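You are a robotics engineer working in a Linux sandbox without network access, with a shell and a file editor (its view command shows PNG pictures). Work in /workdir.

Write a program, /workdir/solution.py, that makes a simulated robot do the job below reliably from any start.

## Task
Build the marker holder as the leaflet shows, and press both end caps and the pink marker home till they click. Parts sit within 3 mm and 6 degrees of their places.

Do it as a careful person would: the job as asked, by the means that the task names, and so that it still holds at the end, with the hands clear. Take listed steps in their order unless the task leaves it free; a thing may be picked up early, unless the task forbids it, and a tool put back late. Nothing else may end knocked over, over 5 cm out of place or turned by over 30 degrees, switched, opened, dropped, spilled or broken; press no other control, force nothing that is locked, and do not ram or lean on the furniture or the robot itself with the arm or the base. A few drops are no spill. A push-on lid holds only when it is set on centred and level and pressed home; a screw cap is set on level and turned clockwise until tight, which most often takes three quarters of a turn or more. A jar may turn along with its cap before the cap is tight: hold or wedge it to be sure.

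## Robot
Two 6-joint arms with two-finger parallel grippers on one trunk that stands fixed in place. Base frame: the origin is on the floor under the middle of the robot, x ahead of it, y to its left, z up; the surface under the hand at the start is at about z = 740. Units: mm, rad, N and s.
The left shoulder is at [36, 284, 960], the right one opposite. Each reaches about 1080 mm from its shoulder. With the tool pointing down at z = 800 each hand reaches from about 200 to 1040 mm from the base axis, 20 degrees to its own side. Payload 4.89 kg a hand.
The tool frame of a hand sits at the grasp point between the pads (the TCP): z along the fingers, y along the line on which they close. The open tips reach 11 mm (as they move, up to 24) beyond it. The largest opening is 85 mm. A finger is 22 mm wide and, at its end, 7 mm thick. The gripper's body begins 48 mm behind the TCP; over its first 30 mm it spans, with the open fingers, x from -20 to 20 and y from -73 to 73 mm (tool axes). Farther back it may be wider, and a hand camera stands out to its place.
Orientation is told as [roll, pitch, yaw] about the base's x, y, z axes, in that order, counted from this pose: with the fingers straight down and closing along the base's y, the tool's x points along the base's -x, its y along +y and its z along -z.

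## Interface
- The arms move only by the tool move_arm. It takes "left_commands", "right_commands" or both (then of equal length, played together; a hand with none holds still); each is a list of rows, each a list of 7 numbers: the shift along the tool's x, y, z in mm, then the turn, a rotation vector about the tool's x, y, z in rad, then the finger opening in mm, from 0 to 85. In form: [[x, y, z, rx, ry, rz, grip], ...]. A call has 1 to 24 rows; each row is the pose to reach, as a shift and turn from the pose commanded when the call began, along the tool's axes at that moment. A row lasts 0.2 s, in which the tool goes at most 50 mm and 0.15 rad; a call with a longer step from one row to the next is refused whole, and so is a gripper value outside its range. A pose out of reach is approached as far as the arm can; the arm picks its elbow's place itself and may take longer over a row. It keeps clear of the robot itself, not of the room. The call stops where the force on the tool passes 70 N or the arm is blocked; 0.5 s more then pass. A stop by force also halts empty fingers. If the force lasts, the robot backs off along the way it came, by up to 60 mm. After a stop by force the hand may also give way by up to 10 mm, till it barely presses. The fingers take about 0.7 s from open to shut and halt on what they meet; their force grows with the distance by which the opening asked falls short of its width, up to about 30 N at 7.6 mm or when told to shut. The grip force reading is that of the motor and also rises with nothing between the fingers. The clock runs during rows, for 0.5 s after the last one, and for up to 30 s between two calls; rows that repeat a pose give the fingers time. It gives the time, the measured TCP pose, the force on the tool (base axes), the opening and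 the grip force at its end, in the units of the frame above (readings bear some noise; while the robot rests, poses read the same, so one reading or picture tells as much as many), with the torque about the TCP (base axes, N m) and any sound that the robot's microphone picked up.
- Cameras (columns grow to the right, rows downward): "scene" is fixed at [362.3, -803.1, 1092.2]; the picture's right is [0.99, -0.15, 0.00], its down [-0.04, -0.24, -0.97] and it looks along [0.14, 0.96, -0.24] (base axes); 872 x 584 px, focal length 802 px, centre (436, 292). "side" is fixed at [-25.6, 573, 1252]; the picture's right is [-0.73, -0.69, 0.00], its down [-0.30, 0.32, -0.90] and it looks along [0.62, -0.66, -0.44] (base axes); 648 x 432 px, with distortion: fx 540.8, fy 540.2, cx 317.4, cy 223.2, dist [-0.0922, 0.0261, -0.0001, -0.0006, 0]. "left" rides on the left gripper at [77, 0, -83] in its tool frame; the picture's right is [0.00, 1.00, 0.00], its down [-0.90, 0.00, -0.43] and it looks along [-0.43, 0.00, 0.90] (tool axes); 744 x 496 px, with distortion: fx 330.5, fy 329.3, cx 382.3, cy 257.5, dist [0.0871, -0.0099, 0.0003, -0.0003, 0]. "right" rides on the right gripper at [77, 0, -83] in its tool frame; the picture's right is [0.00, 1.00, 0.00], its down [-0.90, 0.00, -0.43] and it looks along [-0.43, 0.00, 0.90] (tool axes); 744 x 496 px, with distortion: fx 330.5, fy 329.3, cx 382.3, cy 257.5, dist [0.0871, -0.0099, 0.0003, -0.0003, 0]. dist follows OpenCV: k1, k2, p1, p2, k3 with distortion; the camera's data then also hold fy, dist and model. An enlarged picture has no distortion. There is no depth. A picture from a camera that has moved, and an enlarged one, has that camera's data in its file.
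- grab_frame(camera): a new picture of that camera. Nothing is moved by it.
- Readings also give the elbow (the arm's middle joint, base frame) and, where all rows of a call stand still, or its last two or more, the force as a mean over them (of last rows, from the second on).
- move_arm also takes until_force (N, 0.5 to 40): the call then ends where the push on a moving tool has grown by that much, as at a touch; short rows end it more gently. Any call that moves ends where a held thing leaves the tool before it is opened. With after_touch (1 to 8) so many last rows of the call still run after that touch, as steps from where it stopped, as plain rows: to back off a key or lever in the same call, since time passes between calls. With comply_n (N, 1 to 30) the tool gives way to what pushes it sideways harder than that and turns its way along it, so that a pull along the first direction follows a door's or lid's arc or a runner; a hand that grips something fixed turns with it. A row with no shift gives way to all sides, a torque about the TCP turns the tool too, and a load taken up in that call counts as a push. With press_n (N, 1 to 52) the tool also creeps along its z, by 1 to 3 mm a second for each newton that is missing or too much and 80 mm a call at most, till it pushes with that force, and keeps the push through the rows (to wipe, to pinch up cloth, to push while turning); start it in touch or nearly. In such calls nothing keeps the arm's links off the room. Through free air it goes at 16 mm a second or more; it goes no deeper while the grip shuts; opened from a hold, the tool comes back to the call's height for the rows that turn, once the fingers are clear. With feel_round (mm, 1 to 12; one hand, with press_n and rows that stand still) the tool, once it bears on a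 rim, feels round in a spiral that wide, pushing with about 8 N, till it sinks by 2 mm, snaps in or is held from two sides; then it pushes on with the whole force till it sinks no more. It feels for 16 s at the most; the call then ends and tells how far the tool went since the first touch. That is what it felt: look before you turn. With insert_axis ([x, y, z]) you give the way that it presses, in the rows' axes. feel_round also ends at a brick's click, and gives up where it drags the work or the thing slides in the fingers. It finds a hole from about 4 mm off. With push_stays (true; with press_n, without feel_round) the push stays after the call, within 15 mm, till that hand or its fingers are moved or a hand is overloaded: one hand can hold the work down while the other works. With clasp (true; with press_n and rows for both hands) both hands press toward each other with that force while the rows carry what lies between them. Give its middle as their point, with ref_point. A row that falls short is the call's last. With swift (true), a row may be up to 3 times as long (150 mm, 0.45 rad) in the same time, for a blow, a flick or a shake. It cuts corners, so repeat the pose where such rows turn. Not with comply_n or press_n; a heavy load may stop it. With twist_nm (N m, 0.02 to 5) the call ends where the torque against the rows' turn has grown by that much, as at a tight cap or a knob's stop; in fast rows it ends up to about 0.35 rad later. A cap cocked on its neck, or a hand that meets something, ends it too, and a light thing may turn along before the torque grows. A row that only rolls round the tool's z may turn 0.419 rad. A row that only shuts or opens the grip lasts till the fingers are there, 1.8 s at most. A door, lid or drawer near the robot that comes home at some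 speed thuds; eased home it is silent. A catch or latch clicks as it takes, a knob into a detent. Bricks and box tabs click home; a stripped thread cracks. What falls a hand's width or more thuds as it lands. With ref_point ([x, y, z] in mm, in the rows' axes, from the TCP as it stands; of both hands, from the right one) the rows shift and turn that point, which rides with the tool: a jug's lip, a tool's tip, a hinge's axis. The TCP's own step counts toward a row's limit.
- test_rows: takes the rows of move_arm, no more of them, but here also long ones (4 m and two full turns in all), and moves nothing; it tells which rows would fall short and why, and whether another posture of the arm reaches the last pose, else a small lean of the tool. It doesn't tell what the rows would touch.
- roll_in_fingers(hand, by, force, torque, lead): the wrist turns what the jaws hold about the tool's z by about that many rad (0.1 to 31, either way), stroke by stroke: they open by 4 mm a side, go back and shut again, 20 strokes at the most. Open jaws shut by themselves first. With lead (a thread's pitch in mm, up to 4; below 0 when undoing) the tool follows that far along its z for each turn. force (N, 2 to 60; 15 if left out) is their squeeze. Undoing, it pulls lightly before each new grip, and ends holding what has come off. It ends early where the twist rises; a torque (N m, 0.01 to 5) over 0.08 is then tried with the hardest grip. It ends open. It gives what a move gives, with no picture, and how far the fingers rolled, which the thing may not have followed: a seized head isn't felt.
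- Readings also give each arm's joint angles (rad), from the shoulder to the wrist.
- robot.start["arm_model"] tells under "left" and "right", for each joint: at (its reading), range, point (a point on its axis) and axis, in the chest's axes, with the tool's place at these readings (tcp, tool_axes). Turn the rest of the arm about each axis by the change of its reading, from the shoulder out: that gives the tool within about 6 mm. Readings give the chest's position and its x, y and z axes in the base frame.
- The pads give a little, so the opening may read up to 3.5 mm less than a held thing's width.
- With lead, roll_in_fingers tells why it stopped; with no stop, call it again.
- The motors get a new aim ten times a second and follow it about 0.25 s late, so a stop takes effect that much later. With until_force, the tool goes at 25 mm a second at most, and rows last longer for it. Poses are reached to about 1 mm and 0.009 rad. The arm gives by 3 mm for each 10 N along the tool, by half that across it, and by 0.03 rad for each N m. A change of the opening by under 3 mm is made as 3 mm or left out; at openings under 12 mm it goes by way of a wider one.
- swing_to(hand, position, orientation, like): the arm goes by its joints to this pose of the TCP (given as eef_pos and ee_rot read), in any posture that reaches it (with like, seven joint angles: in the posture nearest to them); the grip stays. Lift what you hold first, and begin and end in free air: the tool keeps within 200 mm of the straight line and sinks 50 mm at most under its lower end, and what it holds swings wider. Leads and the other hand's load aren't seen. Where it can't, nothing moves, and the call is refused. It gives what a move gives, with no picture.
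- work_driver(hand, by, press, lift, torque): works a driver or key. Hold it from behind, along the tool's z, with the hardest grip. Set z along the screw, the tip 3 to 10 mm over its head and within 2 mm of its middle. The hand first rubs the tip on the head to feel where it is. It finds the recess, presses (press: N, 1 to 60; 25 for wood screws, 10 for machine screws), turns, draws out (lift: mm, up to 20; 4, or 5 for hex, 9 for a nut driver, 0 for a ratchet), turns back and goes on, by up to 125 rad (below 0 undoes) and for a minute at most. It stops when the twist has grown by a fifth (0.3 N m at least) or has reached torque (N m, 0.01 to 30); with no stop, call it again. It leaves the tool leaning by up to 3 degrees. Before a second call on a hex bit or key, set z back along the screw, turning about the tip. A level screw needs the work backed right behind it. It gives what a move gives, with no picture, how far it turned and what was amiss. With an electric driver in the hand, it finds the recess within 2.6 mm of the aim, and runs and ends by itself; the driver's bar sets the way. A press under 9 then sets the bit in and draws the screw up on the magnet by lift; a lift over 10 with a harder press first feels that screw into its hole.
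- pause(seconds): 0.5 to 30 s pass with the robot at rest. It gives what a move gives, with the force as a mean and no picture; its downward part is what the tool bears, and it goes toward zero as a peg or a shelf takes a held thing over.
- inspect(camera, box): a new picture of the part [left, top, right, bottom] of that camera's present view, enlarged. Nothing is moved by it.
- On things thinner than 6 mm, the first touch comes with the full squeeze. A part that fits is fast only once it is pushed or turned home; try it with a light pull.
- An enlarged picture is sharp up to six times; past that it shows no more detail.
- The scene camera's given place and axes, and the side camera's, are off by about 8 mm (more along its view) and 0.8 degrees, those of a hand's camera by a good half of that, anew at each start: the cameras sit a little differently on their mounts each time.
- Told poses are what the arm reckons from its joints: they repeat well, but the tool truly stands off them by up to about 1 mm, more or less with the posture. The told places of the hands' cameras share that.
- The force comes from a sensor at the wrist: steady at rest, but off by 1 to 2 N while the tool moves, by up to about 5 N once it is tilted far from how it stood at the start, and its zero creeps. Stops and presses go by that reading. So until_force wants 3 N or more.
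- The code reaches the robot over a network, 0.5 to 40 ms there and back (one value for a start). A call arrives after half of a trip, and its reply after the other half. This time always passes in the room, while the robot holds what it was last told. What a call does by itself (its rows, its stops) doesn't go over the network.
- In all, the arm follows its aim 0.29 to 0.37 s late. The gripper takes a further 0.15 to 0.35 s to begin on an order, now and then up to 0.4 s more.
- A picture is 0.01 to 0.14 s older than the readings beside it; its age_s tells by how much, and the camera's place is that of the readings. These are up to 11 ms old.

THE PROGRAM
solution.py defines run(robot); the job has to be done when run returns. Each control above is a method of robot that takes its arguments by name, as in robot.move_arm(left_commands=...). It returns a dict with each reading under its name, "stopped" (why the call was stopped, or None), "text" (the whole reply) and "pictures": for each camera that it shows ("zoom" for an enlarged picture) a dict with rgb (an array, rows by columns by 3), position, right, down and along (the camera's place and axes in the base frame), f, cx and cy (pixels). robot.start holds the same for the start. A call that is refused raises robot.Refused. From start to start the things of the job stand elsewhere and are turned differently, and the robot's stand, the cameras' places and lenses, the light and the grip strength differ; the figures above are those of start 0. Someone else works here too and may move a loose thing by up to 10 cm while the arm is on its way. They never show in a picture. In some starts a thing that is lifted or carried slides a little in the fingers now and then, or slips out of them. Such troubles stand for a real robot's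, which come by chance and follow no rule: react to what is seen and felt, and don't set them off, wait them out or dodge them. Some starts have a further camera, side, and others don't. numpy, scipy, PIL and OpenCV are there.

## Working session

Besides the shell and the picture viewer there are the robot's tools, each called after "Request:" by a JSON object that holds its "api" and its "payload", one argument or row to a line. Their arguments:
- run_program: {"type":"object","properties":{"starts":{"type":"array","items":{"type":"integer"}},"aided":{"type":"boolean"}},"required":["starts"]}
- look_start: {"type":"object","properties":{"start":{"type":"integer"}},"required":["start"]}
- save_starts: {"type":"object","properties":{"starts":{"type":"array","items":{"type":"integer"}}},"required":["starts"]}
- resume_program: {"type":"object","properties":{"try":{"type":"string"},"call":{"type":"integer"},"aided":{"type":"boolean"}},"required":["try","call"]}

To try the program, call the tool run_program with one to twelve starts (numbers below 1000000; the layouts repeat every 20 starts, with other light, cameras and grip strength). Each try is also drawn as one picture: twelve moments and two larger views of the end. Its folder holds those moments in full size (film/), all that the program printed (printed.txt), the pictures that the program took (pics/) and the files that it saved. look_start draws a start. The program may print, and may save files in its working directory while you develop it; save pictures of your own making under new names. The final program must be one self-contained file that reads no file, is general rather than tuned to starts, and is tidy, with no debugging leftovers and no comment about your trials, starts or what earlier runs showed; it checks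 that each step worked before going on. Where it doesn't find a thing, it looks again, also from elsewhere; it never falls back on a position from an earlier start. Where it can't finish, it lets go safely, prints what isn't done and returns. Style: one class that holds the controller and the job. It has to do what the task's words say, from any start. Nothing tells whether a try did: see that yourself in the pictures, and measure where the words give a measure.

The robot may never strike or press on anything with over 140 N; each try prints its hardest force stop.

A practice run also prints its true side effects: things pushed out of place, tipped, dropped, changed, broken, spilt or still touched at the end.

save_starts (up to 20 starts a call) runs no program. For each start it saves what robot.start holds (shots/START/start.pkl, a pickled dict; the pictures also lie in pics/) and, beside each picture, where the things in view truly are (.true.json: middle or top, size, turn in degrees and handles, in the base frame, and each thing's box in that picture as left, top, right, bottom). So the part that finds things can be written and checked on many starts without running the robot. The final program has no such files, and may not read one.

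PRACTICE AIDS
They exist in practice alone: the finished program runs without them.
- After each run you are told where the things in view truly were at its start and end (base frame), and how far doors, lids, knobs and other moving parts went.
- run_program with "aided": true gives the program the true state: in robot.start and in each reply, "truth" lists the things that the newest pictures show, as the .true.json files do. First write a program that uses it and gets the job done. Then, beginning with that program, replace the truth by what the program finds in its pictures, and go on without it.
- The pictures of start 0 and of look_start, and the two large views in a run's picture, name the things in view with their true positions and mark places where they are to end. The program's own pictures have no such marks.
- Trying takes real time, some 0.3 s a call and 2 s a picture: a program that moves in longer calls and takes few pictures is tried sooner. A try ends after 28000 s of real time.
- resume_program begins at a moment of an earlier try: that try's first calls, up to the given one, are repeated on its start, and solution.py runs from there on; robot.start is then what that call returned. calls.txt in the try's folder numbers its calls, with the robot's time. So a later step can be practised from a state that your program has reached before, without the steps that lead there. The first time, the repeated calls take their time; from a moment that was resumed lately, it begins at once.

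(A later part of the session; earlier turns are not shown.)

View /tmp/f.png

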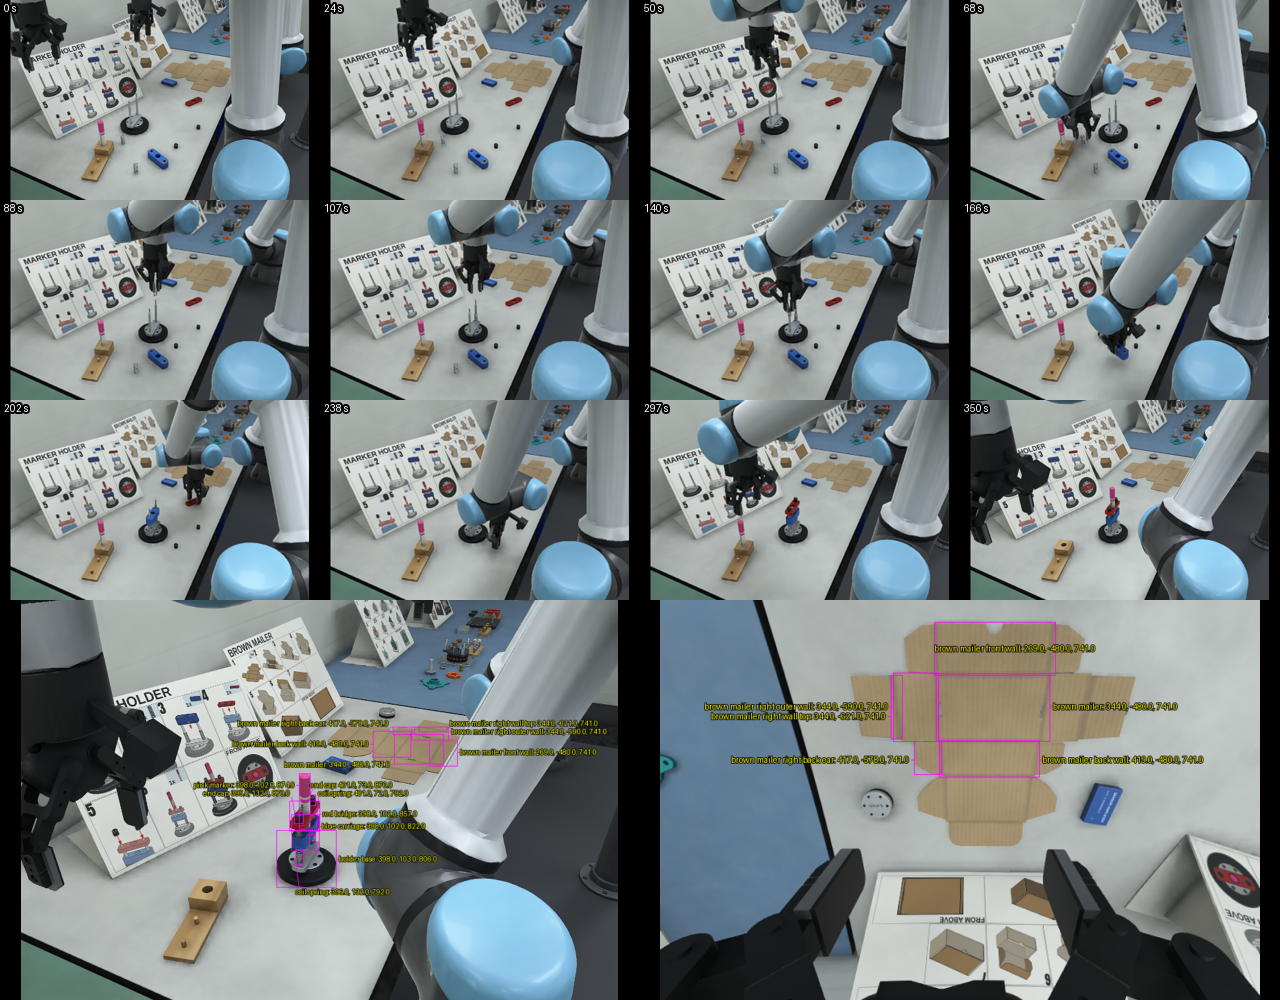

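Request:
{"api": "run_program", "payload": {
  "starts": [510,511,512,513,514,515,516,517,518,519],
  "aided": false
}}

```text
start 510: the program ran to its end; ended at 337 s after 354 calls; force stops 0; side effects: none; picture: runs/036_start510/film.png
truly, at the start (base frame, mm): holder base middle [395.0, -7.0, 806.0], turned -5.0 degrees; coil spring middle [497.0, 147.0, 758.0], turned 104.0 degrees; coil spring middle [482.0, 72.0, 758.0], turned 89.0 degrees; blue carriage middle [573.0, 94.0, 752.0], turned -111.0 degrees; red bridge middle [419.0, -194.0, 745.0], turned 177.0 degrees; end cap middle [528.0, -30.0, 747.0], turned 59.0 degrees; end cap middle [598.0, -161.0, 747.0], turned 65.0 degrees; pink marker middle [515.0, 220.0, 808.0], turned -90.0 degrees; brown mailer left inner wall middle [444.0, -358.0, 741.0], turned to -0.0 degrees (shut 90.0, open 0.0); brown mailer left wall top middle [444.0, -389.0, 741.0], turned to -0.0 degrees (shut 90.0, open 0.0); sensor amplifier middle [598.0, -335.0, 748.0], turned -10.0 degrees; brown mailer left outer wall middle [444.0, -420.0, 741.0], turned to -0.0 degrees (shut 90.0, open 0.0); brown mailer left back ear middle [517.0, -432.0, 741.0], turned to 0.0 degrees (shut 90.0, open 0.0); brown mailer left lid wing middle [593.0, -436.0, 741.0], turned to 0.0 degrees (shut 90.0, open 0.0); brown mailer left front ear middle [371.0, -432.0, 741.0], turned to -0.0 degrees (shut 90.0, open 0.0); peg board middle [515.0, 269.0, 757.0], turned -90.0 degrees
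truly, at the end (base frame, mm): holder base middle [395.0, -7.0, 806.0], turned -5.0 degrees; coil spring middle [366.0, -4.0, 792.0], turned 68.0 degrees; coil spring middle [425.0, -10.0, 792.0], turned 87.0 degrees; blue carriage middle [396.0, -7.0, 822.0], turned 175.0 degrees; red bridge middle [396.0, -7.0, 857.0], turned 175.0 degrees; end cap middle [425.0, -10.0, 870.0], turned 34.0 degrees; end cap middle [366.0, -4.0, 870.0], turned 66.0 degrees; pink marker middle [396.0, -7.0, 874.0], turned -91.0 degrees; brown mailer front wall middle [370.0, -530.0, 741.0], turned to 0.0 degrees (shut 90.0, open 0.0); pinion middle [448.0, 560.0, 755.0], turned -90.0 degrees; brown mailer middle [444.0, -530.0, 741.0], turned -90.0 degrees; brown mailer left front ear middle [371.0, -432.0, 741.0], turned to -0.0 degrees (shut 90.0, open 0.0); brown mailer right front ear middle [371.0, -628.0, 741.0], turned to -0.0 degrees (shut 90.0, open 0.0); brown mailer left outer wall middle [444.0, -420.0, 741.0], turned to -0.0 degrees (shut 90.0, open 0.0); brown mailer right outer wall middle [444.0, -640.0, 741.0], turned to -0.0 degrees (shut 90.0, open 0.0); brown mailer back wall middle [519.0, -530.0, 741.0], turned to -0.0 degrees (shut 90.0, open 0.0)
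truly, parts that move: brown mailer left inner wall turns from 90 (shut) to 0 (open) degrees: -0 at the start, -0 to -0 on the way, -0 at the end; brown mailer left wall top turns from 90 (shut) to 0 (open) degrees: -0 at the start, -0 to -0 on the way, -0 at the end; brown mailer left outer wall turns from 90 (shut) to 0 (open) degrees: -0 at the start, -0 to -0 on the way, -0 at the end; brown mailer left back ear turns from 90 (shut) to 0 (open) degrees: 0 at the start, 0 to 0 on the way, 0 at the end; brown mailer left lid wing turns from 90 (shut) to 0 (open) degrees: 0 at the start, 0 to 0 on the way, 0 at the end; brown mailer left front ear turns from 90 (shut) to 0 (open) degrees: -0 at the start, -0 to -0 on the way, -0 at the end; brown mailer front wall turns from 90 (shut) to 0 (open) degrees: 0 at the start, 0 to 0 on the way, 0 at the end; brown mailer right front ear turns from 90 (shut) to 0 (open) degrees: -0 at the start, -0 to -0 on the way, -0 at the end
Setback: the bridge is not where it was
The marker holder is built.

start 511: the program ran to its end; ended at 359 s after 365 calls; force stops 0; side effects: none; picture: runs/036_start511/film.png
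truly, at the start (base frame, mm): holder base middle [310.0, 30.0, 806.0], turned 128.0 degrees; coil spring middle [282.0, 138.0, 758.0], turned -10.0 degrees; coil spring middle [296.0, 185.0, 758.0], turned -88.0 degrees; blue carriage middle [625.0, 270.0, 752.0], turned -29.0 degrees; red bridge middle [446.0, -164.0, 745.0], turned -53.0 degrees; end cap middle [490.0, -50.0, 747.0], turned 92.0 degrees; end cap middle [355.0, -151.0, 747.0], turned 15.0 degrees; pink marker middle [471.0, 155.0, 808.0], turned -84.0 degrees; sensor amplifier middle [498.0, -385.0, 748.0], turned -10.0 degrees; holder leaflet middle [726.0, -28.0, 873.0], turned -81.0 degrees; peg board middle [466.0, 204.0, 757.0], turned -84.0 degrees; brown mailer left lid wing middle [493.0, -486.0, 741.0], turned to 0.0 degrees (shut 90.0, open 0.0); scrap tray middle [468.0, 450.0, 754.0], turned -90.0 degrees; brown mailer left back ear middle [417.0, -482.0, 741.0], turned to 0.0 degrees (shut 90.0, open 0.0); brown mailer left inner wall middle [344.0, -408.0, 741.0], turned to -0.0 degrees (shut 90.0, open 0.0); mailer leaflet middle [747.0, -580.0, 873.0], turned -90.0 degrees
truly, at the end (base frame, mm): holder base middle [310.0, 30.0, 806.0], turned 128.0 degrees; coil spring middle [329.0, 6.0, 792.0], turned -72.0 degrees; coil spring middle [292.0, 53.0, 792.0], turned -105.0 degrees; blue carriage middle [310.0, 30.0, 822.0], turned -52.0 degrees; red bridge middle [310.0, 30.0, 857.0], turned -52.0 degrees; end cap middle [291.0, 53.0, 870.0], turned 92.0 degrees; end cap middle [328.0, 6.0, 870.0], turned 13.0 degrees; pink marker middle [310.0, 30.0, 874.0], turned -84.0 degrees; pinion middle [348.0, 510.0, 755.0], turned -90.0 degrees; brown mailer left back ear middle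 [417.0, -482.0, 741.0], turned to 0.0 degrees (shut 90.0, open 0.0); brown mailer left outer wall middle [344.0, -470.0, 741.0], turned to -0.0 degrees (shut 90.0, open 0.0); brown mailer middle [344.0, -580.0, 741.0], turned -90.0 degrees; brown mailer back wall middle [419.0, -580.0, 741.0], turned to -0.0 degrees (shut 90.0, open 0.0); brown mailer left wall top middle [344.0, -439.0, 741.0], turned to -0.0 degrees (shut 90.0, open 0.0); scrap tray middle [468.0, 450.0, 754.0], turned -90.0 degrees; gripper body middle [437.0, 650.0, 770.0], turned -90.0 degrees
truly, parts that move: brown mailer left lid wing turns from 90 (shut) to 0 (open) degrees: 0 at the start, 0 to 0 on the way, 0 at the end; brown mailer left back ear turns from 90 (shut) to 0 (open) degrees: 0 at the start, 0 to 0 on the way, 0 at the end; brown mailer left inner wall turns from 90 (shut) to 0 (open) degrees: -0 at the start, -0 to -0 on the way, -0 at the end; brown mailer left outer wall turns from 90 (shut) to 0 (open) degrees: -0 at the start, -0 to -0 on the way, -0 at the end; brown mailer back wall turns from 90 (shut) to 0 (open) degrees: -0 at the start, -0 to -0 on the way, -0 at the end; brown mailer lid turns from 90 (shut) to 0 (open) degrees: -0 at the start, -0 to -0 on the way, -0 at the end; brown mailer right back ear turns from 90 (shut) to 0 (open) degrees: 0 at the start, 0 to 0 on the way, 0 at the end; brown mailer left wall top turns from 90 (shut) to 0 (open) degrees: -0 at the start, -0 to -0 on the way, -0 at the end
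Setback: the bridge is not where it was
The marker holder is built.

start 512: the program ran to its end; ended at 330 s after 321 calls; force stops 0; side effects: none; picture: runs/036_start512/film.png
truly, at the start (base frame, mm): holder base middle [484.0, -27.0, 806.0], turned -80.0 degrees; coil spring middle [394.0, -6.0, 758.0], turned 140.0 degrees; coil spring middle [600.0, 204.0, 758.0], turned -44.0 degrees; blue carriage middle [348.0, 284.0, 752.0], turned 95.0 degrees; red bridge middle [482.0, -207.0, 745.0], turned -162.0 degrees; end cap middle [621.0, 137.0, 747.0], turned -160.0 degrees; end cap middle [308.0, -99.0, 747.0], turned -139.0 degrees; pink marker middle [386.0, 98.0, 808.0], turned -120.0 degrees; peg board middle [411.0, 141.0, 757.0], turned -120.0 degrees; holder leaflet middle [751.0, 63.0, 873.0], turned -90.0 degrees; sensor amplifier middle [548.0, -335.0, 748.0], turned -10.0 degrees; mailer leaflet middle [797.0, -530.0, 873.0], turned -90.0 degrees; brown mailer left lid wing middle [543.0, -436.0, 741.0], turned to 0.0 degrees (shut 90.0, open 0.0); brown mailer tuck flap middle [614.0, -530.0, 741.0], turned to -0.0 degrees (shut 90.0, open 0.0); brown mailer left back ear middle [467.0, -432.0, 741.0], turned to 0.0 degrees (shut 90.0, open 0.0); scrap tray middle [518.0, 500.0, 754.0], turned -90.0 degrees
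truly, at the end (base frame, mm): holder base middle [485.0, -27.0, 806.0], turned -80.0 degrees; coil spring middle [490.0, -56.0, 792.0], turned 95.0 degrees; coil spring middle [479.0, 2.0, 792.0], turned -75.0 degrees; blue carriage middle [485.0, -27.0, 822.0], turned 100.0 degrees; red bridge middle [485.0, -27.0, 857.0], turned 100.0 degrees; end cap middle [480.0, 2.0, 870.0], turned -159.0 degrees; end cap middle [490.0, -57.0, 870.0], turned -145.0 degrees; pink marker middle [485.0, -27.0, 874.0], turned -120.0 degrees; pinion middle [398.0, 560.0, 755.0], turned -90.0 degrees; brown mailer middle [394.0, -530.0, 741.0], turned -90.0 degrees; brown mailer front wall middle [320.0, -530.0, 741.0], turned to 0.0 degrees (shut 90.0, open 0.0); brown mailer back wall middle [469.0, -530.0, 741.0], turned to -0.0 degrees (shut 90.0, open 0.0); brown mailer left outer wall middle [394.0, -420.0, 741.0], turned to -0.0 degrees (shut 90.0, open 0.0); brown mailer left front ear middle [321.0, -432.0, 741.0], turned to -0.0 degrees (shut 90.0, open 0.0); brown mailer right outer wall middle [394.0, -640.0, 741.0], turned to -0.0 degrees (shut 90.0, open 0.0); brown mailer right front ear middle [321.0, -628.0, 741.0], turned to -0.0 degrees (shut 90.0, open 0.0)
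truly, parts that move: brown mailer left lid wing turns from 90 (shut) to 0 (open) degrees: 0 at the start, 0 to 0 on the way, 0 at the end; brown mailer tuck flap turns from 90 (shut) to 0 (open) degrees: -0 at the start, -0 to -0 on the way, -0 at the end; brown mailer left back ear turns from 90 (shut) to 0 (open) degrees: 0 at the start, 0 to 0 on the way, 0 at the end; brown mailer front wall turns from 90 (shut) to 0 (open) degrees: 0 at the start, 0 to 0 on the way, 0 at the end; brown mailer back wall turns from 90 (shut) to 0 (open) degrees: -0 at the start, -0 to -0 on the way, -0 at the end; brown mailer left outer wall turns from 90 (shut) to 0 (open) degrees: -0 at the start, -0 to -0 on the way, -0 at the end; brown mailer left front ear turns from 90 (shut) to 0 (open) degrees: -0 at the start, -0 to -0 on the way, -0 at the end; brown mailer right outer wall turns from 90 (shut) to 0 (open) degrees: -0 at the start, -0 to -0 on the way, -0 at the end
The marker holder is built.

start 513: the program ran to its end; ended at 377 s after 361 calls; force stops 0; side effects: none; picture: runs/036_start513/film.png
truly, at the start (base frame, mm): holder base middle [461.0, -94.0, 806.0], turned -94.0 degrees; coil spring middle [386.0, 214.0, 758.0], turned -174.0 degrees; coil spring middle [516.0, -1.0, 758.0], turned 172.0 degrees; blue carriage middle [328.0, -140.0, 752.0], turned -1.0 degrees; red bridge middle [397.0, 67.0, 745.0], turned 161.0 degrees; end cap middle [465.0, -194.0, 747.0], turned -155.0 degrees; end cap middle [381.0, -289.0, 747.0], turned 160.0 degrees; pink marker middle [516.0, 166.0, 808.0], turned -73.0 degrees; sensor amplifier middle [548.0, -385.0, 748.0], turned -10.0 degrees; brown mailer left lid wing middle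 [543.0, -486.0, 741.0], turned to 0.0 degrees (shut 90.0, open 0.0); brown mailer left back ear middle [467.0, -482.0, 741.0], turned to 0.0 degrees (shut 90.0, open 0.0); peg board middle [502.0, 213.0, 757.0], turned -73.0 degrees; brown mailer lid middle [543.0, -580.0, 741.0], turned to -0.0 degrees (shut 90.0, open 0.0); brown mailer tuck flap middle [614.0, -580.0, 741.0], turned to -0.0 degrees (shut 90.0, open 0.0); brown mailer left wall top middle [394.0, -439.0, 741.0], turned to -0.0 degrees (shut 90.0, open 0.0); brown mailer left inner wall middle [394.0, -408.0, 741.0], turned to -0.0 degrees (shut 90.0, open 0.0)
truly, at the end (base frame, mm): holder base middle [412.0, -23.0, 806.0], turned -94.0 degrees; coil spring middle [410.0, -53.0, 792.0], turned -140.0 degrees; coil spring middle [414.0, 7.0, 792.0], turned -128.0 degrees; blue carriage middle [411.0, -23.0, 822.0], turned 86.0 degrees; red bridge middle [412.0, -24.0, 857.0], turned -94.0 degrees; end cap middle [414.0, 7.0, 870.0], turned -155.0 degrees; end cap middle [410.0, -53.0, 870.0], turned 160.0 degrees; pink marker middle [411.0, -23.0, 874.0], turned -73.0 degrees; pinion middle [398.0, 510.0, 755.0], turned -90.0 degrees; brown mailer left outer wall middle [394.0, -470.0, 741.0], turned to -0.0 degrees (shut 90.0, open 0.0); brown mailer middle [394.0, -580.0, 741.0], turned -90.0 degrees; brown mailer left front ear middle [321.0, -482.0, 741.0], turned to -0.0 degrees (shut 90.0, open 0.0); brown mailer left wall top middle [394.0, -439.0, 741.0], turned to -0.0 degrees (shut 90.0, open 0.0); brown mailer front wall middle [319.0, -580.0, 741.0], turned to 0.0 degrees (shut 90.0, open 0.0); brown mailer left back ear middle [467.0, -482.0, 741.0], turned to 0.0 degrees (shut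 90.0, open 0.0); brown mailer back wall middle [469.0, -580.0, 741.0], turned to -0.0 degrees (shut 90.0, open 0.0)
truly, parts that move: brown mailer left lid wing turns from 90 (shut) to 0 (open) degrees: 0 at the start, 0 to 0 on the way, 0 at the end; brown mailer left back ear turns from 90 (shut) to 0 (open) degrees: 0 at the start, 0 to 0 on the way, 0 at the end; brown mailer lid turns from 90 (shut) to 0 (open) degrees: -0 at the start, -0 to -0 on the way, -0 at the end; brown mailer tuck flap turns from 90 (shut) to 0 (open) degrees: -0 at the start, -0 to -0 on the way, -0 at the end; brown mailer left wall top turns from 90 (shut) to 0 (open) degrees: -0 at the start, -0 to -0 on the way, -0 at the end; brown mailer left inner wall turns from 90 (shut) to 0 (open) degrees: -0 at the start, -0 to -0 on the way, -0 at the end; brown mailer left outer wall turns from 90 (shut) to 0 (open) degrees: -0 at the start, -0 to -0 on the way, -0 at the end; brown mailer left front ear turns from 90 (shut) to 0 (open) degrees: -0 at the start, -0 to -0 on the way, -0 at the end
Setback: the holder is not where it was
The marker holder is built.

start 514: the program ran to its end; ended at 335 s after 332 calls; force stops 0; side effects: none; picture: runs/036_start514/film.png
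truly, at the start (base frame, mm): holder base middle [376.0, 8.0, 806.0], turned -110.0 degrees; coil spring middle [437.0, 324.0, 758.0], turned 52.0 degrees; coil spring middle [458.0, 155.0, 758.0], turned -86.0 degrees; blue carriage middle [469.0, 257.0, 752.0], turned -97.0 degrees; red bridge middle [573.0, 17.0, 745.0], turned 116.0 degrees; end cap middle [470.0, 53.0, 747.0], turned 79.0 degrees; end cap middle [472.0, -120.0, 747.0], turned 154.0 degrees; pink marker middle [563.0, 157.0, 808.0], turned -76.0 degrees; peg board middle [551.0, 205.0, 757.0], turned -76.0 degrees; sensor amplifier middle [548.0, -335.0, 748.0], turned -10.0 degrees; holder leaflet middle [761.0, 32.0, 873.0], turned -91.0 degrees; mailer leaflet middle [797.0, -530.0, 873.0], turned -90.0 degrees; brown mailer left lid wing middle [543.0, -436.0, 741.0], turned to 0.0 degrees (shut 90.0, open 0.0); brown mailer left back ear middle [467.0, -432.0, 741.0], turned to 0.0 degrees (shut 90.0, open 0.0); brown mailer tuck flap middle [614.0, -530.0, 741.0], turned to -0.0 degrees (shut 90.0, open 0.0); brown mailer left inner wall middle [394.0, -358.0, 741.0], turned to -0.0 degrees (shut 90.0, open 0.0)
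truly, at the end (base frame, mm): holder base middle [376.0, 8.0, 806.0], turned -110.0 degrees; coil spring middle [366.0, -20.0, 792.0], turned 104.0 degrees; coil spring middle [386.0, 37.0, 792.0], turned -49.0 degrees; blue carriage middle [377.0, 8.0, 822.0], turned -110.0 degrees; red bridge middle [376.0, 8.0, 857.0], turned -110.0 degrees; end cap middle [387.0, 36.0, 870.0], turned 109.0 degrees; end cap middle [366.0, -20.0, 870.0], turned 154.0 degrees; pink marker middle [377.0, 8.0, 874.0], turned -76.0 degrees; pinion middle [398.0, 560.0, 755.0], turned -90.0 degrees; brown mailer middle [394.0, -530.0, 741.0], turned -90.0 degrees; brown mailer front wall middle [319.0, -530.0, 741.0], turned to 0.0 degrees (shut 90.0, open 0.0); brown mailer back wall middle [469.0, -530.0, 741.0], turned to -0.0 degrees (shut 90.0, open 0.0); brown mailer left outer wall middle [394.0, -420.0, 741.0], turned to -0.0 degrees (shut 90.0, open 0.0); brown mailer left front ear middle [321.0, -432.0, 741.0], turned to -0.0 degrees (shut 90.0, open 0.0); brown mailer right outer wall middle [394.0, -640.0, 741.0], turned to -0.0 degrees (shut 90.0, open 0.0); brown mailer right front ear middle [321.0, -628.0, 741.0], turned to -0.0 degrees (shut 90.0, open 0.0)
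truly, parts that move: brown mailer left lid wing turns from 90 (shut) to 0 (open) degrees: 0 at the start, 0 to 0 on the way, 0 at the end; brown mailer left back ear turns from 90 (shut) to 0 (open) degrees: 0 at the start, 0 to 0 on the way, 0 at the end; brown mailer tuck flap turns from 90 (shut) to 0 (open) degrees: -0 at the start, -0 to -0 on the way, -0 at the end; brown mailer left inner wall turns from 90 (shut) to 0 (open) degrees: -0 at the start, -0 to -0 on the way, -0 at the end; brown mailer front wall turns from 90 (shut) to 0 (open) degrees: 0 at the start, 0 to 0 on the way, 0 at the end; brown mailer back wall turns from 90 (shut) to 0 (open) degrees: -0 at the start, -0 to -0 on the way, -0 at the end; brown mailer left outer wall turns from 90 (shut) to 0 (open) degrees: -0 at the start, -0 to -0 on the way, -0 at the end; brown mailer left front ear turns from 90 (shut) to 0 (open) degrees: -0 at the start, -0 to -0 on the way, -0 at the end
The marker holder is built.

start 515: the program ran to its end; ended at 349 s after 357 calls; force stops 0; side effects: none; picture: runs/036_start515/film.png
truly, at the start (base frame, mm): holder base middle [462.0, -82.0, 806.0], turned 29.0 degrees; coil spring middle [409.0, -208.0, 758.0], turned -130.0 degrees; coil spring middle [418.0, 172.0, 758.0], turned 56.0 degrees; blue carriage middle [343.0, 72.0, 752.0], turned -125.0 degrees; red bridge middle [601.0, -189.0, 745.0], turned 118.0 degrees; end cap middle [344.0, -36.0, 747.0], turned -127.0 degrees; end cap middle [467.0, -319.0, 747.0], turned -135.0 degrees; pink marker middle [504.0, 81.0, 808.0], turned -89.0 degrees; peg board middle [503.0, 130.0, 757.0], turned -89.0 degrees; holder leaflet middle [768.0, -3.0, 873.0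], turned -93.0 degrees; scrap tray middle [518.0, 350.0, 754.0], turned -90.0 degrees; sensor amplifier middle [548.0, -485.0, 748.0], turned -10.0 degrees; brown mailer left lid wing middle [543.0, -586.0, 741.0], turned to 0.0 degrees (shut 90.0, open 0.0); mailer leaflet middle [797.0, -680.0, 873.0], turned -90.0 degrees; pinion middle [398.0, 410.0, 755.0], turned -90.0 degrees; brown mailer left back ear middle [467.0, -582.0, 741.0], turned to 0.0 degrees (shut 90.0, open 0.0)
truly, at the end (base frame, mm): holder base middle [462.0, -83.0, 806.0], turned 29.0 degrees; coil spring middle [489.0, -67.0, 792.0], turned -134.0 degrees; coil spring middle [437.0, -97.0, 792.0], turned 59.0 degrees; blue carriage middle [463.0, -83.0, 822.0], turned -151.0 degrees; red bridge middle [462.0, -83.0, 857.0], turned -151.0 degrees; end cap middle [489.0, -68.0, 870.0], turned -127.0 degrees; end cap middle [436.0, -97.0, 870.0], turned -136.0 degrees; pink marker middle [463.0, -83.0, 874.0], turned -89.0 degrees; brown mailer left inner wall middle [394.0, -508.0, 741.0], turned to -0.0 degrees (shut 90.0, open 0.0); brown mailer left wall top middle [394.0, -539.0, 741.0], turned to -0.0 degrees (shut 90.0, open 0.0); brown mailer left outer wall middle [394.0, -570.0, 741.0], turned to -0.0 degrees (shut 90.0, open 0.0); gripper body middle [487.0, 550.0, 770.0], turned -90.0 degrees; pinion middle [398.0, 410.0, 755.0], turned -90.0 degrees; brown mailer left front ear middle [321.0, -582.0, 741.0], turned to -0.0 degrees (shut 90.0, open 0.0); brown mailer left back ear middle [467.0, -582.0, 741.0], turned to 0.0 degrees (shut 90.0, open 0.0); sensor amplifier middle [548.0, -485.0, 748.0], turned -10.0 degrees
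truly, parts that move: brown mailer left lid wing turns from 90 (shut) to 0 (open) degrees: 0 at the start, 0 to 0 on the way, 0 at the end; brown mailer left back ear turns from 90 (shut) to 0 (open) degrees: 0 at the start, 0 to 0 on the way, 0 at the end; brown mailer left inner wall turns from 90 (shut) to 0 (open) degrees: -0 at the start, -0 to -0 on the way, -0 at the end; brown mailer left wall top turns from 90 (shut) to 0 (open) degrees: -0 at the start, -0 to -0 on the way, -0 at the end; brown mailer left outer wall turns from 90 (shut) to 0 (open) degrees: -0 at the start, -0 to -0 on the way, -0 at the end; brown mailer left front ear turns from 90 (shut) to 0 (open) degrees: -0 at the start, -0 to -0 on the way, -0 at the end; brown mailer front wall turns from 90 (shut) to 0 (open) degrees: 0 at the start, 0 to 0 on the way, 0 at the end; brown mailer lid turns from 90 (shut) to 0 (open) degrees: -0 at the start, -0 to -0 on the way, -0 at the end
The marker holder is built.

start 516: the program ran to its end; ended at 336 s after 332 calls; force stops 0; side effects: none; picture: runs/036_start516/film.png
truly, at the start (base frame, mm): holder base middle [387.0, -7.0, 806.0], turned 172.0 degrees; coil spring middle [486.0, 135.0, 758.0], turned 132.0 degrees; coil spring middle [380.0, 131.0, 758.0], turned 14.0 degrees; blue carriage middle [498.0, -121.0, 752.0], turned -77.0 degrees; red bridge middle [316.0, -124.0, 745.0], turned 24.0 degrees; end cap middle [240.0, -16.0, 747.0], turned -10.0 degrees; end cap middle [246.0, -72.0, 747.0], turned 94.0 degrees; pink marker middle [369.0, 187.0, 808.0], turned -100.0 degrees; sensor amplifier middle [498.0, -385.0, 748.0], turned -10.0 degrees; brown mailer left lid wing middle [493.0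, -486.0, 741.0], turned to 0.0 degrees (shut 90.0, open 0.0); holder leaflet middle [712.0, -75.0, 873.0], turned -77.0 degrees; brown mailer left back ear middle [417.0, -482.0, 741.0], turned to 0.0 degrees (shut 90.0, open 0.0); mailer leaflet middle [747.0, -580.0, 873.0], turned -90.0 degrees; brown mailer left inner wall middle [344.0, -408.0, 741.0], turned to -0.0 degrees (shut 90.0, open 0.0); brown mailer left wall top middle [344.0, -439.0, 741.0], turned to -0.0 degrees (shut 90.0, open 0.0); brown mailer tuck flap middle [564.0, -580.0, 741.0], turned to -0.0 degrees (shut 90.0, open 0.0)
truly, at the end (base frame, mm): holder base middle [388.0, -7.0, 806.0], turned 172.0 degrees; coil spring middle [358.0, -3.0, 792.0], turned 140.0 degrees; coil spring middle [417.0, -11.0, 792.0], turned 65.0 degrees; blue carriage middle [388.0, -7.0, 822.0], turned -8.0 degrees; red bridge middle [388.0, -7.0, 857.0], turned -8.0 degrees; end cap middle [417.0, -11.0, 870.0], turned -7.0 degrees; end cap middle [358.0, -3.0, 870.0], turned 94.0 degrees; pink marker middle [388.0, -7.0, 874.0], turned -100.0 degrees; pinion middle [348.0, 510.0, 755.0], turned -90.0 degrees; brown mailer left back ear middle [417.0, -482.0, 741.0], turned to 0.0 degrees (shut 90.0, open 0.0); brown mailer left outer wall middle [344.0, -470.0, 741.0], turned to -0.0 degrees (shut 90.0, open 0.0); brown mailer middle [344.0, -580.0, 741.0], turned -90.0 degrees; brown mailer back wall middle [419.0, -580.0, 741.0], turned to -0.0 degrees (shut 90.0, open 0.0); scrap tray middle [468.0, 450.0, 754.0], turned -90.0 degrees; brown mailer left wall top middle [344.0, -439.0, 741.0], turned to -0.0 degrees (shut 90.0, open 0.0); gripper body middle [437.0, 650.0, 770.0], turned -90.0 degrees
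truly, parts that move: brown mailer left lid wing turns from 90 (shut) to 0 (open) degrees: 0 at the start, 0 to 0 on the way, 0 at the end; brown mailer left back ear turns from 90 (shut) to 0 (open) degrees: 0 at the start, 0 to 0 on the way, 0 at the end; brown mailer left inner wall turns from 90 (shut) to 0 (open) degrees: -0 at the start, -0 to -0 on the way, -0 at the end; brown mailer left wall top turns from 90 (shut) to 0 (open) degrees: -0 at the start, -0 to -0 on the way, -0 at the end; brown mailer tuck flap turns from 90 (shut) to 0 (open) degrees: -0 at the start, -0 to -0 on the way, -0 at the end; brown mailer left outer wall turns from 90 (shut) to 0 (open) degrees: -0 at the start, -0 to -0 on the way, -0 at the end; brown mailer back wall turns from 90 (shut) to 0 (open) degrees: -0 at the start, -0 to -0 on the way, -0 at the end; brown mailer lid turns from 90 (shut) to 0 (open) degrees: -0 at the start, -0 to -0 on the way, -0 at the end
The marker holder is built.

start 517: the program ran to its end; ended at 400 s after 398 calls; force stops 0; side effects: none; picture: runs/036_start517/film.png
truly, at the start (base frame, mm): holder base middle [805.0, 4.0, 806.0], turned -96.0 degrees; coil spring middle [733.0, 125.0, 758.0], turned 86.0 degrees; coil spring middle [892.0, 145.0, 758.0], turned -99.0 degrees; blue carriage middle [645.0, 152.0, 752.0], turned 71.0 degrees; red bridge middle [737.0, -177.0, 745.0], turned -82.0 degrees; end cap middle [785.0, 112.0, 747.0], turned 98.0 degrees; end cap middle [674.0, -170.0, 747.0], turned 27.0 degrees; pink marker middle [837.0, 232.0, 808.0], turned -112.0 degrees; brown mailer left inner wall middle [694.0, -358.0, 741.0], turned to -0.0 degrees (shut 90.0, open 0.0); brown mailer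 left front ear middle [621.0, -432.0, 741.0], turned to -0.0 degrees (shut 90.0, open 0.0); peg board middle [855.0, 277.0, 757.0], turned -112.0 degrees; brown mailer left wall top middle [694.0, -389.0, 741.0], turned to -0.0 degrees (shut 90.0, open 0.0); brown mailer left outer wall middle [694.0, -420.0, 741.0], turned to -0.0 degrees (shut 90.0, open 0.0); scrap tray middle [818.0, 500.0, 754.0], turned -90.0 degrees; brown mailer front wall middle [619.0, -530.0, 741.0], turned to 0.0 degrees (shut 90.0, open 0.0); pinion middle [698.0, 560.0, 755.0], turned -90.0 degrees
truly, at the end (base frame, mm): holder base middle [805.0, 5.0, 806.0], turned -96.0 degrees; coil spring middle [808.0, 34.0, 792.0], turned 127.0 degrees; coil spring middle [802.0, -25.0, 792.0], turned -149.0 degrees; blue carriage middle [805.0, 4.0, 822.0], turned 84.0 degrees; red bridge middle [805.0, 4.0, 857.0], turned 83.0 degrees; end cap middle [808.0, 34.0, 870.0], turned 112.0 degrees; end cap middle [802.0, -25.0, 870.0], turned 28.0 degrees; pink marker middle [805.0, 4.0, 874.0], turned -111.0 degrees; brown mailer front wall middle [619.0, -530.0, 741.0], turned to 0.0 degrees (shut 90.0, open 0.0); brown mailer left front ear middle [621.0, -432.0, 741.0], turned to -0.0 degrees (shut 90.0, open 0.0); brown mailer right front ear middle [621.0, -628.0, 741.0], turned to -0.0 degrees (shut 90.0, open 0.0)
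truly, parts that move: brown mailer left inner wall turns from 90 (shut) to 0 (open) degrees: -0 at the start, -0 to -0 on the way, -0 at the end; brown mailer left front ear turns from 90 (shut) to 0 (open) degrees: -0 at the start, -0 to -0 on the way, -0 at the end; brown mailer left wall top turns from 90 (shut) to 0 (open) degrees: -0 at the start, -0 to -0 on the way, -0 at the end; brown mailer left outer wall turns from 90 (shut) to 0 (open) degrees: -0 at the start, -0 to -0 on the way, -0 at the end; brown mailer front wall turns from 90 (shut) to 0 (open) degrees: 0 at the start, 0 to 0 on the way, 0 at the end; brown mailer right front ear turns from 90 (shut) to 0 (open) degrees: -0 at the start, -0 to -0 on the way, -0 at the end; brown mailer left back ear turns from 90 (shut) to 0 (open) degrees: 0 at the start, 0 to 0 on the way, 0 at the end; brown mailer left lid wing turns from 90 (shut) to 0 (open) degrees: 0 at the start, 0 to 0 on the way, 0 at the end
The marker holder is built.

start 518: the program ran to its end; ended at 336 s after 328 calls; force stops 0; side effects: none; picture: runs/036_start518/film.png
truly, at the start (base frame, mm): holder base middle [341.0, 22.0, 806.0], turned 70.0 degrees; coil spring middle [378.0, 211.0, 758.0], turned -98.0 degrees; coil spring middle [245.0, 173.0, 758.0], turned 159.0 degrees; blue carriage middle [547.0, 161.0, 752.0], turned -155.0 degrees; red bridge middle [381.0, -120.0, 745.0], turned 140.0 degrees; end cap middle [464.0, 8.0, 747.0], turned -54.0 degrees; end cap middle [396.0, -199.0, 747.0], turned 90.0 degrees; pink marker middle [460.0, 140.0, 808.0], turned -79.0 degrees; holder leaflet middle [719.0, -85.0, 873.0], turned -95.0 degrees; peg board middle [451.0, 188.0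, 757.0], turned -79.0 degrees; sensor amplifier middle [498.0, -385.0, 748.0], turned -10.0 degrees; scrap tray middle [468.0, 450.0, 754.0], turned -90.0 degrees; mailer leaflet middle [747.0, -580.0, 873.0], turned -90.0 degrees; brown mailer left lid wing middle [493.0, -486.0, 741.0], turned to 0.0 degrees (shut 90.0, open 0.0); brown mailer tuck flap middle [564.0, -580.0, 741.0], turned to -0.0 degrees (shut 90.0, open 0.0); brown mailer left back ear middle [417.0, -482.0, 741.0], turned to 0.0 degrees (shut 90.0, open 0.0)
truly, at the end (base frame, mm): holder base middle [341.0, 22.0, 806.0], turned 70.0 degrees; coil spring middle [331.0, -6.0, 792.0], turned -77.0 degrees; coil spring middle [352.0, 51.0, 792.0], turned -173.0 degrees; blue carriage middle [341.0, 22.0, 822.0], turned -110.0 degrees; red bridge middle [342.0, 22.0, 857.0], turned -110.0 degrees; end cap middle [352.0, 50.0, 870.0], turned -80.0 degrees; end cap middle [331.0, -6.0, 870.0], turned 90.0 degrees; pink marker middle [341.0, 22.0, 874.0], turned -79.0 degrees; pinion middle [348.0, 510.0, 755.0], turned -90.0 degrees; brown mailer left back ear middle [417.0, -482.0, 741.0], turned to 0.0 degrees (shut 90.0, open 0.0); brown mailer left outer wall middle [344.0, -470.0, 741.0], turned to -0.0 degrees (shut 90.0, open 0.0); brown mailer middle [344.0, -580.0, 741.0], turned -90.0 degrees; brown mailer back wall middle [419.0, -580.0, 741.0], turned to -0.0 degrees (shut 90.0, open 0.0); brown mailer left wall top middle [344.0, -439.0, 741.0], turned to -0.0 degrees (shut 90.0, open 0.0); scrap tray middle [468.0, 450.0, 754.0], turned -90.0 degrees; gripper body middle [437.0, 650.0, 770.0], turned -90.0 degrees
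truly, parts that move: brown mailer left lid wing turns from 90 (shut) to 0 (open) degrees: 0 at the start, 0 to 0 on the way, 0 at the end; brown mailer tuck flap turns from 90 (shut) to 0 (open) degrees: -0 at the start, -0 to -0 on the way, -0 at the end; brown mailer left back ear turns from 90 (shut) to 0 (open) degrees: 0 at the start, 0 to 0 on the way, 0 at the end; brown mailer left inner wall turns from 90 (shut) to 0 (open) degrees: -0 at the start, -0 to -0 on the way, -0 at the end; brown mailer lid turns from 90 (shut) to 0 (open) degrees: -0 at the start, -0 to -0 on the way, -0 at the end; brown mailer right lid wing turns from 90 (shut) to 0 (open) degrees: 0 at the start, 0 to 0 on the way, 0 at the end; brown mailer left outer wall turns from 90 (shut) to 0 (open) degrees: -0 at the start, -0 to -0 on the way, -0 at the end; brown mailer back wall turns from 90 (shut) to 0 (open) degrees: -0 at the start, -0 to -0 on the way, -0 at the end
The marker holder is built.

start 519: the program ran to its end; ended at 353 s after 359 calls; force stops 0; side effects: none; picture: runs/036_start519/film.png
truly, at the start (base frame, mm): holder base middle [376.0, 93.0, 806.0], turned -22.0 degrees; coil spring middle [480.0, 291.0, 758.0], turned 168.0 degrees; coil spring middle [570.0, 45.0, 758.0], turned 14.0 degrees; blue carriage middle [398.0, 237.0, 752.0], turned 145.0 degrees; red bridge middle [419.0, -43.0, 745.0], turned -159.0 degrees; end cap middle [578.0, 10.0, 747.0], turned 76.0 degrees; end cap middle [545.0, -153.0, 747.0], turned 63.0 degrees; pink marker middle [533.0, 101.0, 808.0], turned -77.0 degrees; holder leaflet middle [753.0, -105.0, 873.0], turned -86.0 degrees; peg board middle [522.0, 149.0, 757.0], turned -77.0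 degrees; scrap tray middle [518.0, 450.0, 754.0], turned -90.0 degrees; sensor amplifier middle [548.0, -385.0, 748.0], turned -10.0 degrees; pinion middle [398.0, 510.0, 755.0], turned -90.0 degrees; brown mailer left inner wall middle [394.0, -408.0, 741.0], turned to -0.0 degrees (shut 90.0, open 0.0); brown mailer left lid wing middle [543.0, -486.0, 741.0], turned to 0.0 degrees (shut 90.0, open 0.0)
truly, at the end (base frame, mm): holder base middle [376.0, 93.0, 806.0], turned -22.0 degrees; coil spring middle [349.0, 104.0, 792.0], turned 176.0 degrees; coil spring middle [404.0, 81.0, 792.0], turned -71.0 degrees; blue carriage middle [376.0, 93.0, 822.0], turned 158.0 degrees; red bridge middle [376.0, 93.0, 857.0], turned 158.0 degrees; end cap middle [403.0, 81.0, 870.0], turned 74.0 degrees; end cap middle [348.0, 104.0, 870.0], turned 64.0 degrees; pink marker middle [376.0, 93.0, 874.0], turned -77.0 degrees; pinion middle [398.0, 510.0, 755.0], turned -90.0 degrees; brown mailer left outer wall middle [394.0, -470.0, 741.0], turned to -0.0 degrees (shut 90.0, open 0.0); brown mailer middle [394.0, -580.0, 741.0], turned -90.0 degrees; brown mailer left front ear middle [321.0, -482.0, 741.0], turned to -0.0 degrees (shut 90.0, open 0.0); brown mailer left wall top middle [394.0, -439.0, 741.0], turned to -0.0 degrees (shut 90.0, open 0.0); brown mailer front wall middle [319.0, -580.0, 741.0], turned to 0.0 degrees (shut 90.0, open 0.0); brown mailer left back ear middle [467.0, -482.0, 741.0], turned to 0.0 degrees (shut 90.0, open 0.0); brown mailer back wall middle [469.0, -580.0, 741.0], turned to -0.0 degrees (shut 90.0, open 0.0)
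truly, parts that move: brown mailer left inner wall turns from 90 (shut) to 0 (open) degrees: -0 at the start, -0 to -0 on the way, -0 at the end; brown mailer left lid wing turns from 90 (shut) to 0 (open) degrees: 0 at the start, 0 to 0 on the way, 0 at the end; brown mailer left outer wall turns from 90 (shut) to 0 (open) degrees: -0 at the start, -0 to -0 on the way, -0 at the end; brown mailer left front ear turns from 90 (shut) to 0 (open) degrees: -0 at the start, -0 to -0 on the way, -0 at the end; brown mailer left wall top turns from 90 (shut) to 0 (open) degrees: -0 at the start, -0 to -0 on the way, -0 at the end; brown mailer front wall turns from 90 (shut) to 0 (open) degrees: 0 at the start, 0 to 0 on the way, 0 at the end; brown mailer left back ear turns from 90 (shut) to 0 (open) degrees: 0 at the start, 0 to 0 on the way, 0 at the end; brown mailer back wall turns from 90 (shut) to 0 (open) degrees: -0 at the start, -0 to -0 on the way, -0 at the end
Setback: the carriage is not where it was
The marker holder is built.
```

```bash
cd /workdir && md5sum solution.py final_candidate1.py && python3 -m py_compile solution.py && echo ok && grep -nE "DEV|open\(|truth|pickle|imwrite" solution.py | head; wc -l solution.py
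```

```text
8be765c5bd8146eff12bff6cabb3199f  solution.py
8be765c5bd8146eff12bff6cabb3199f  final_candidate1.py
ok
1583 solution.py
```

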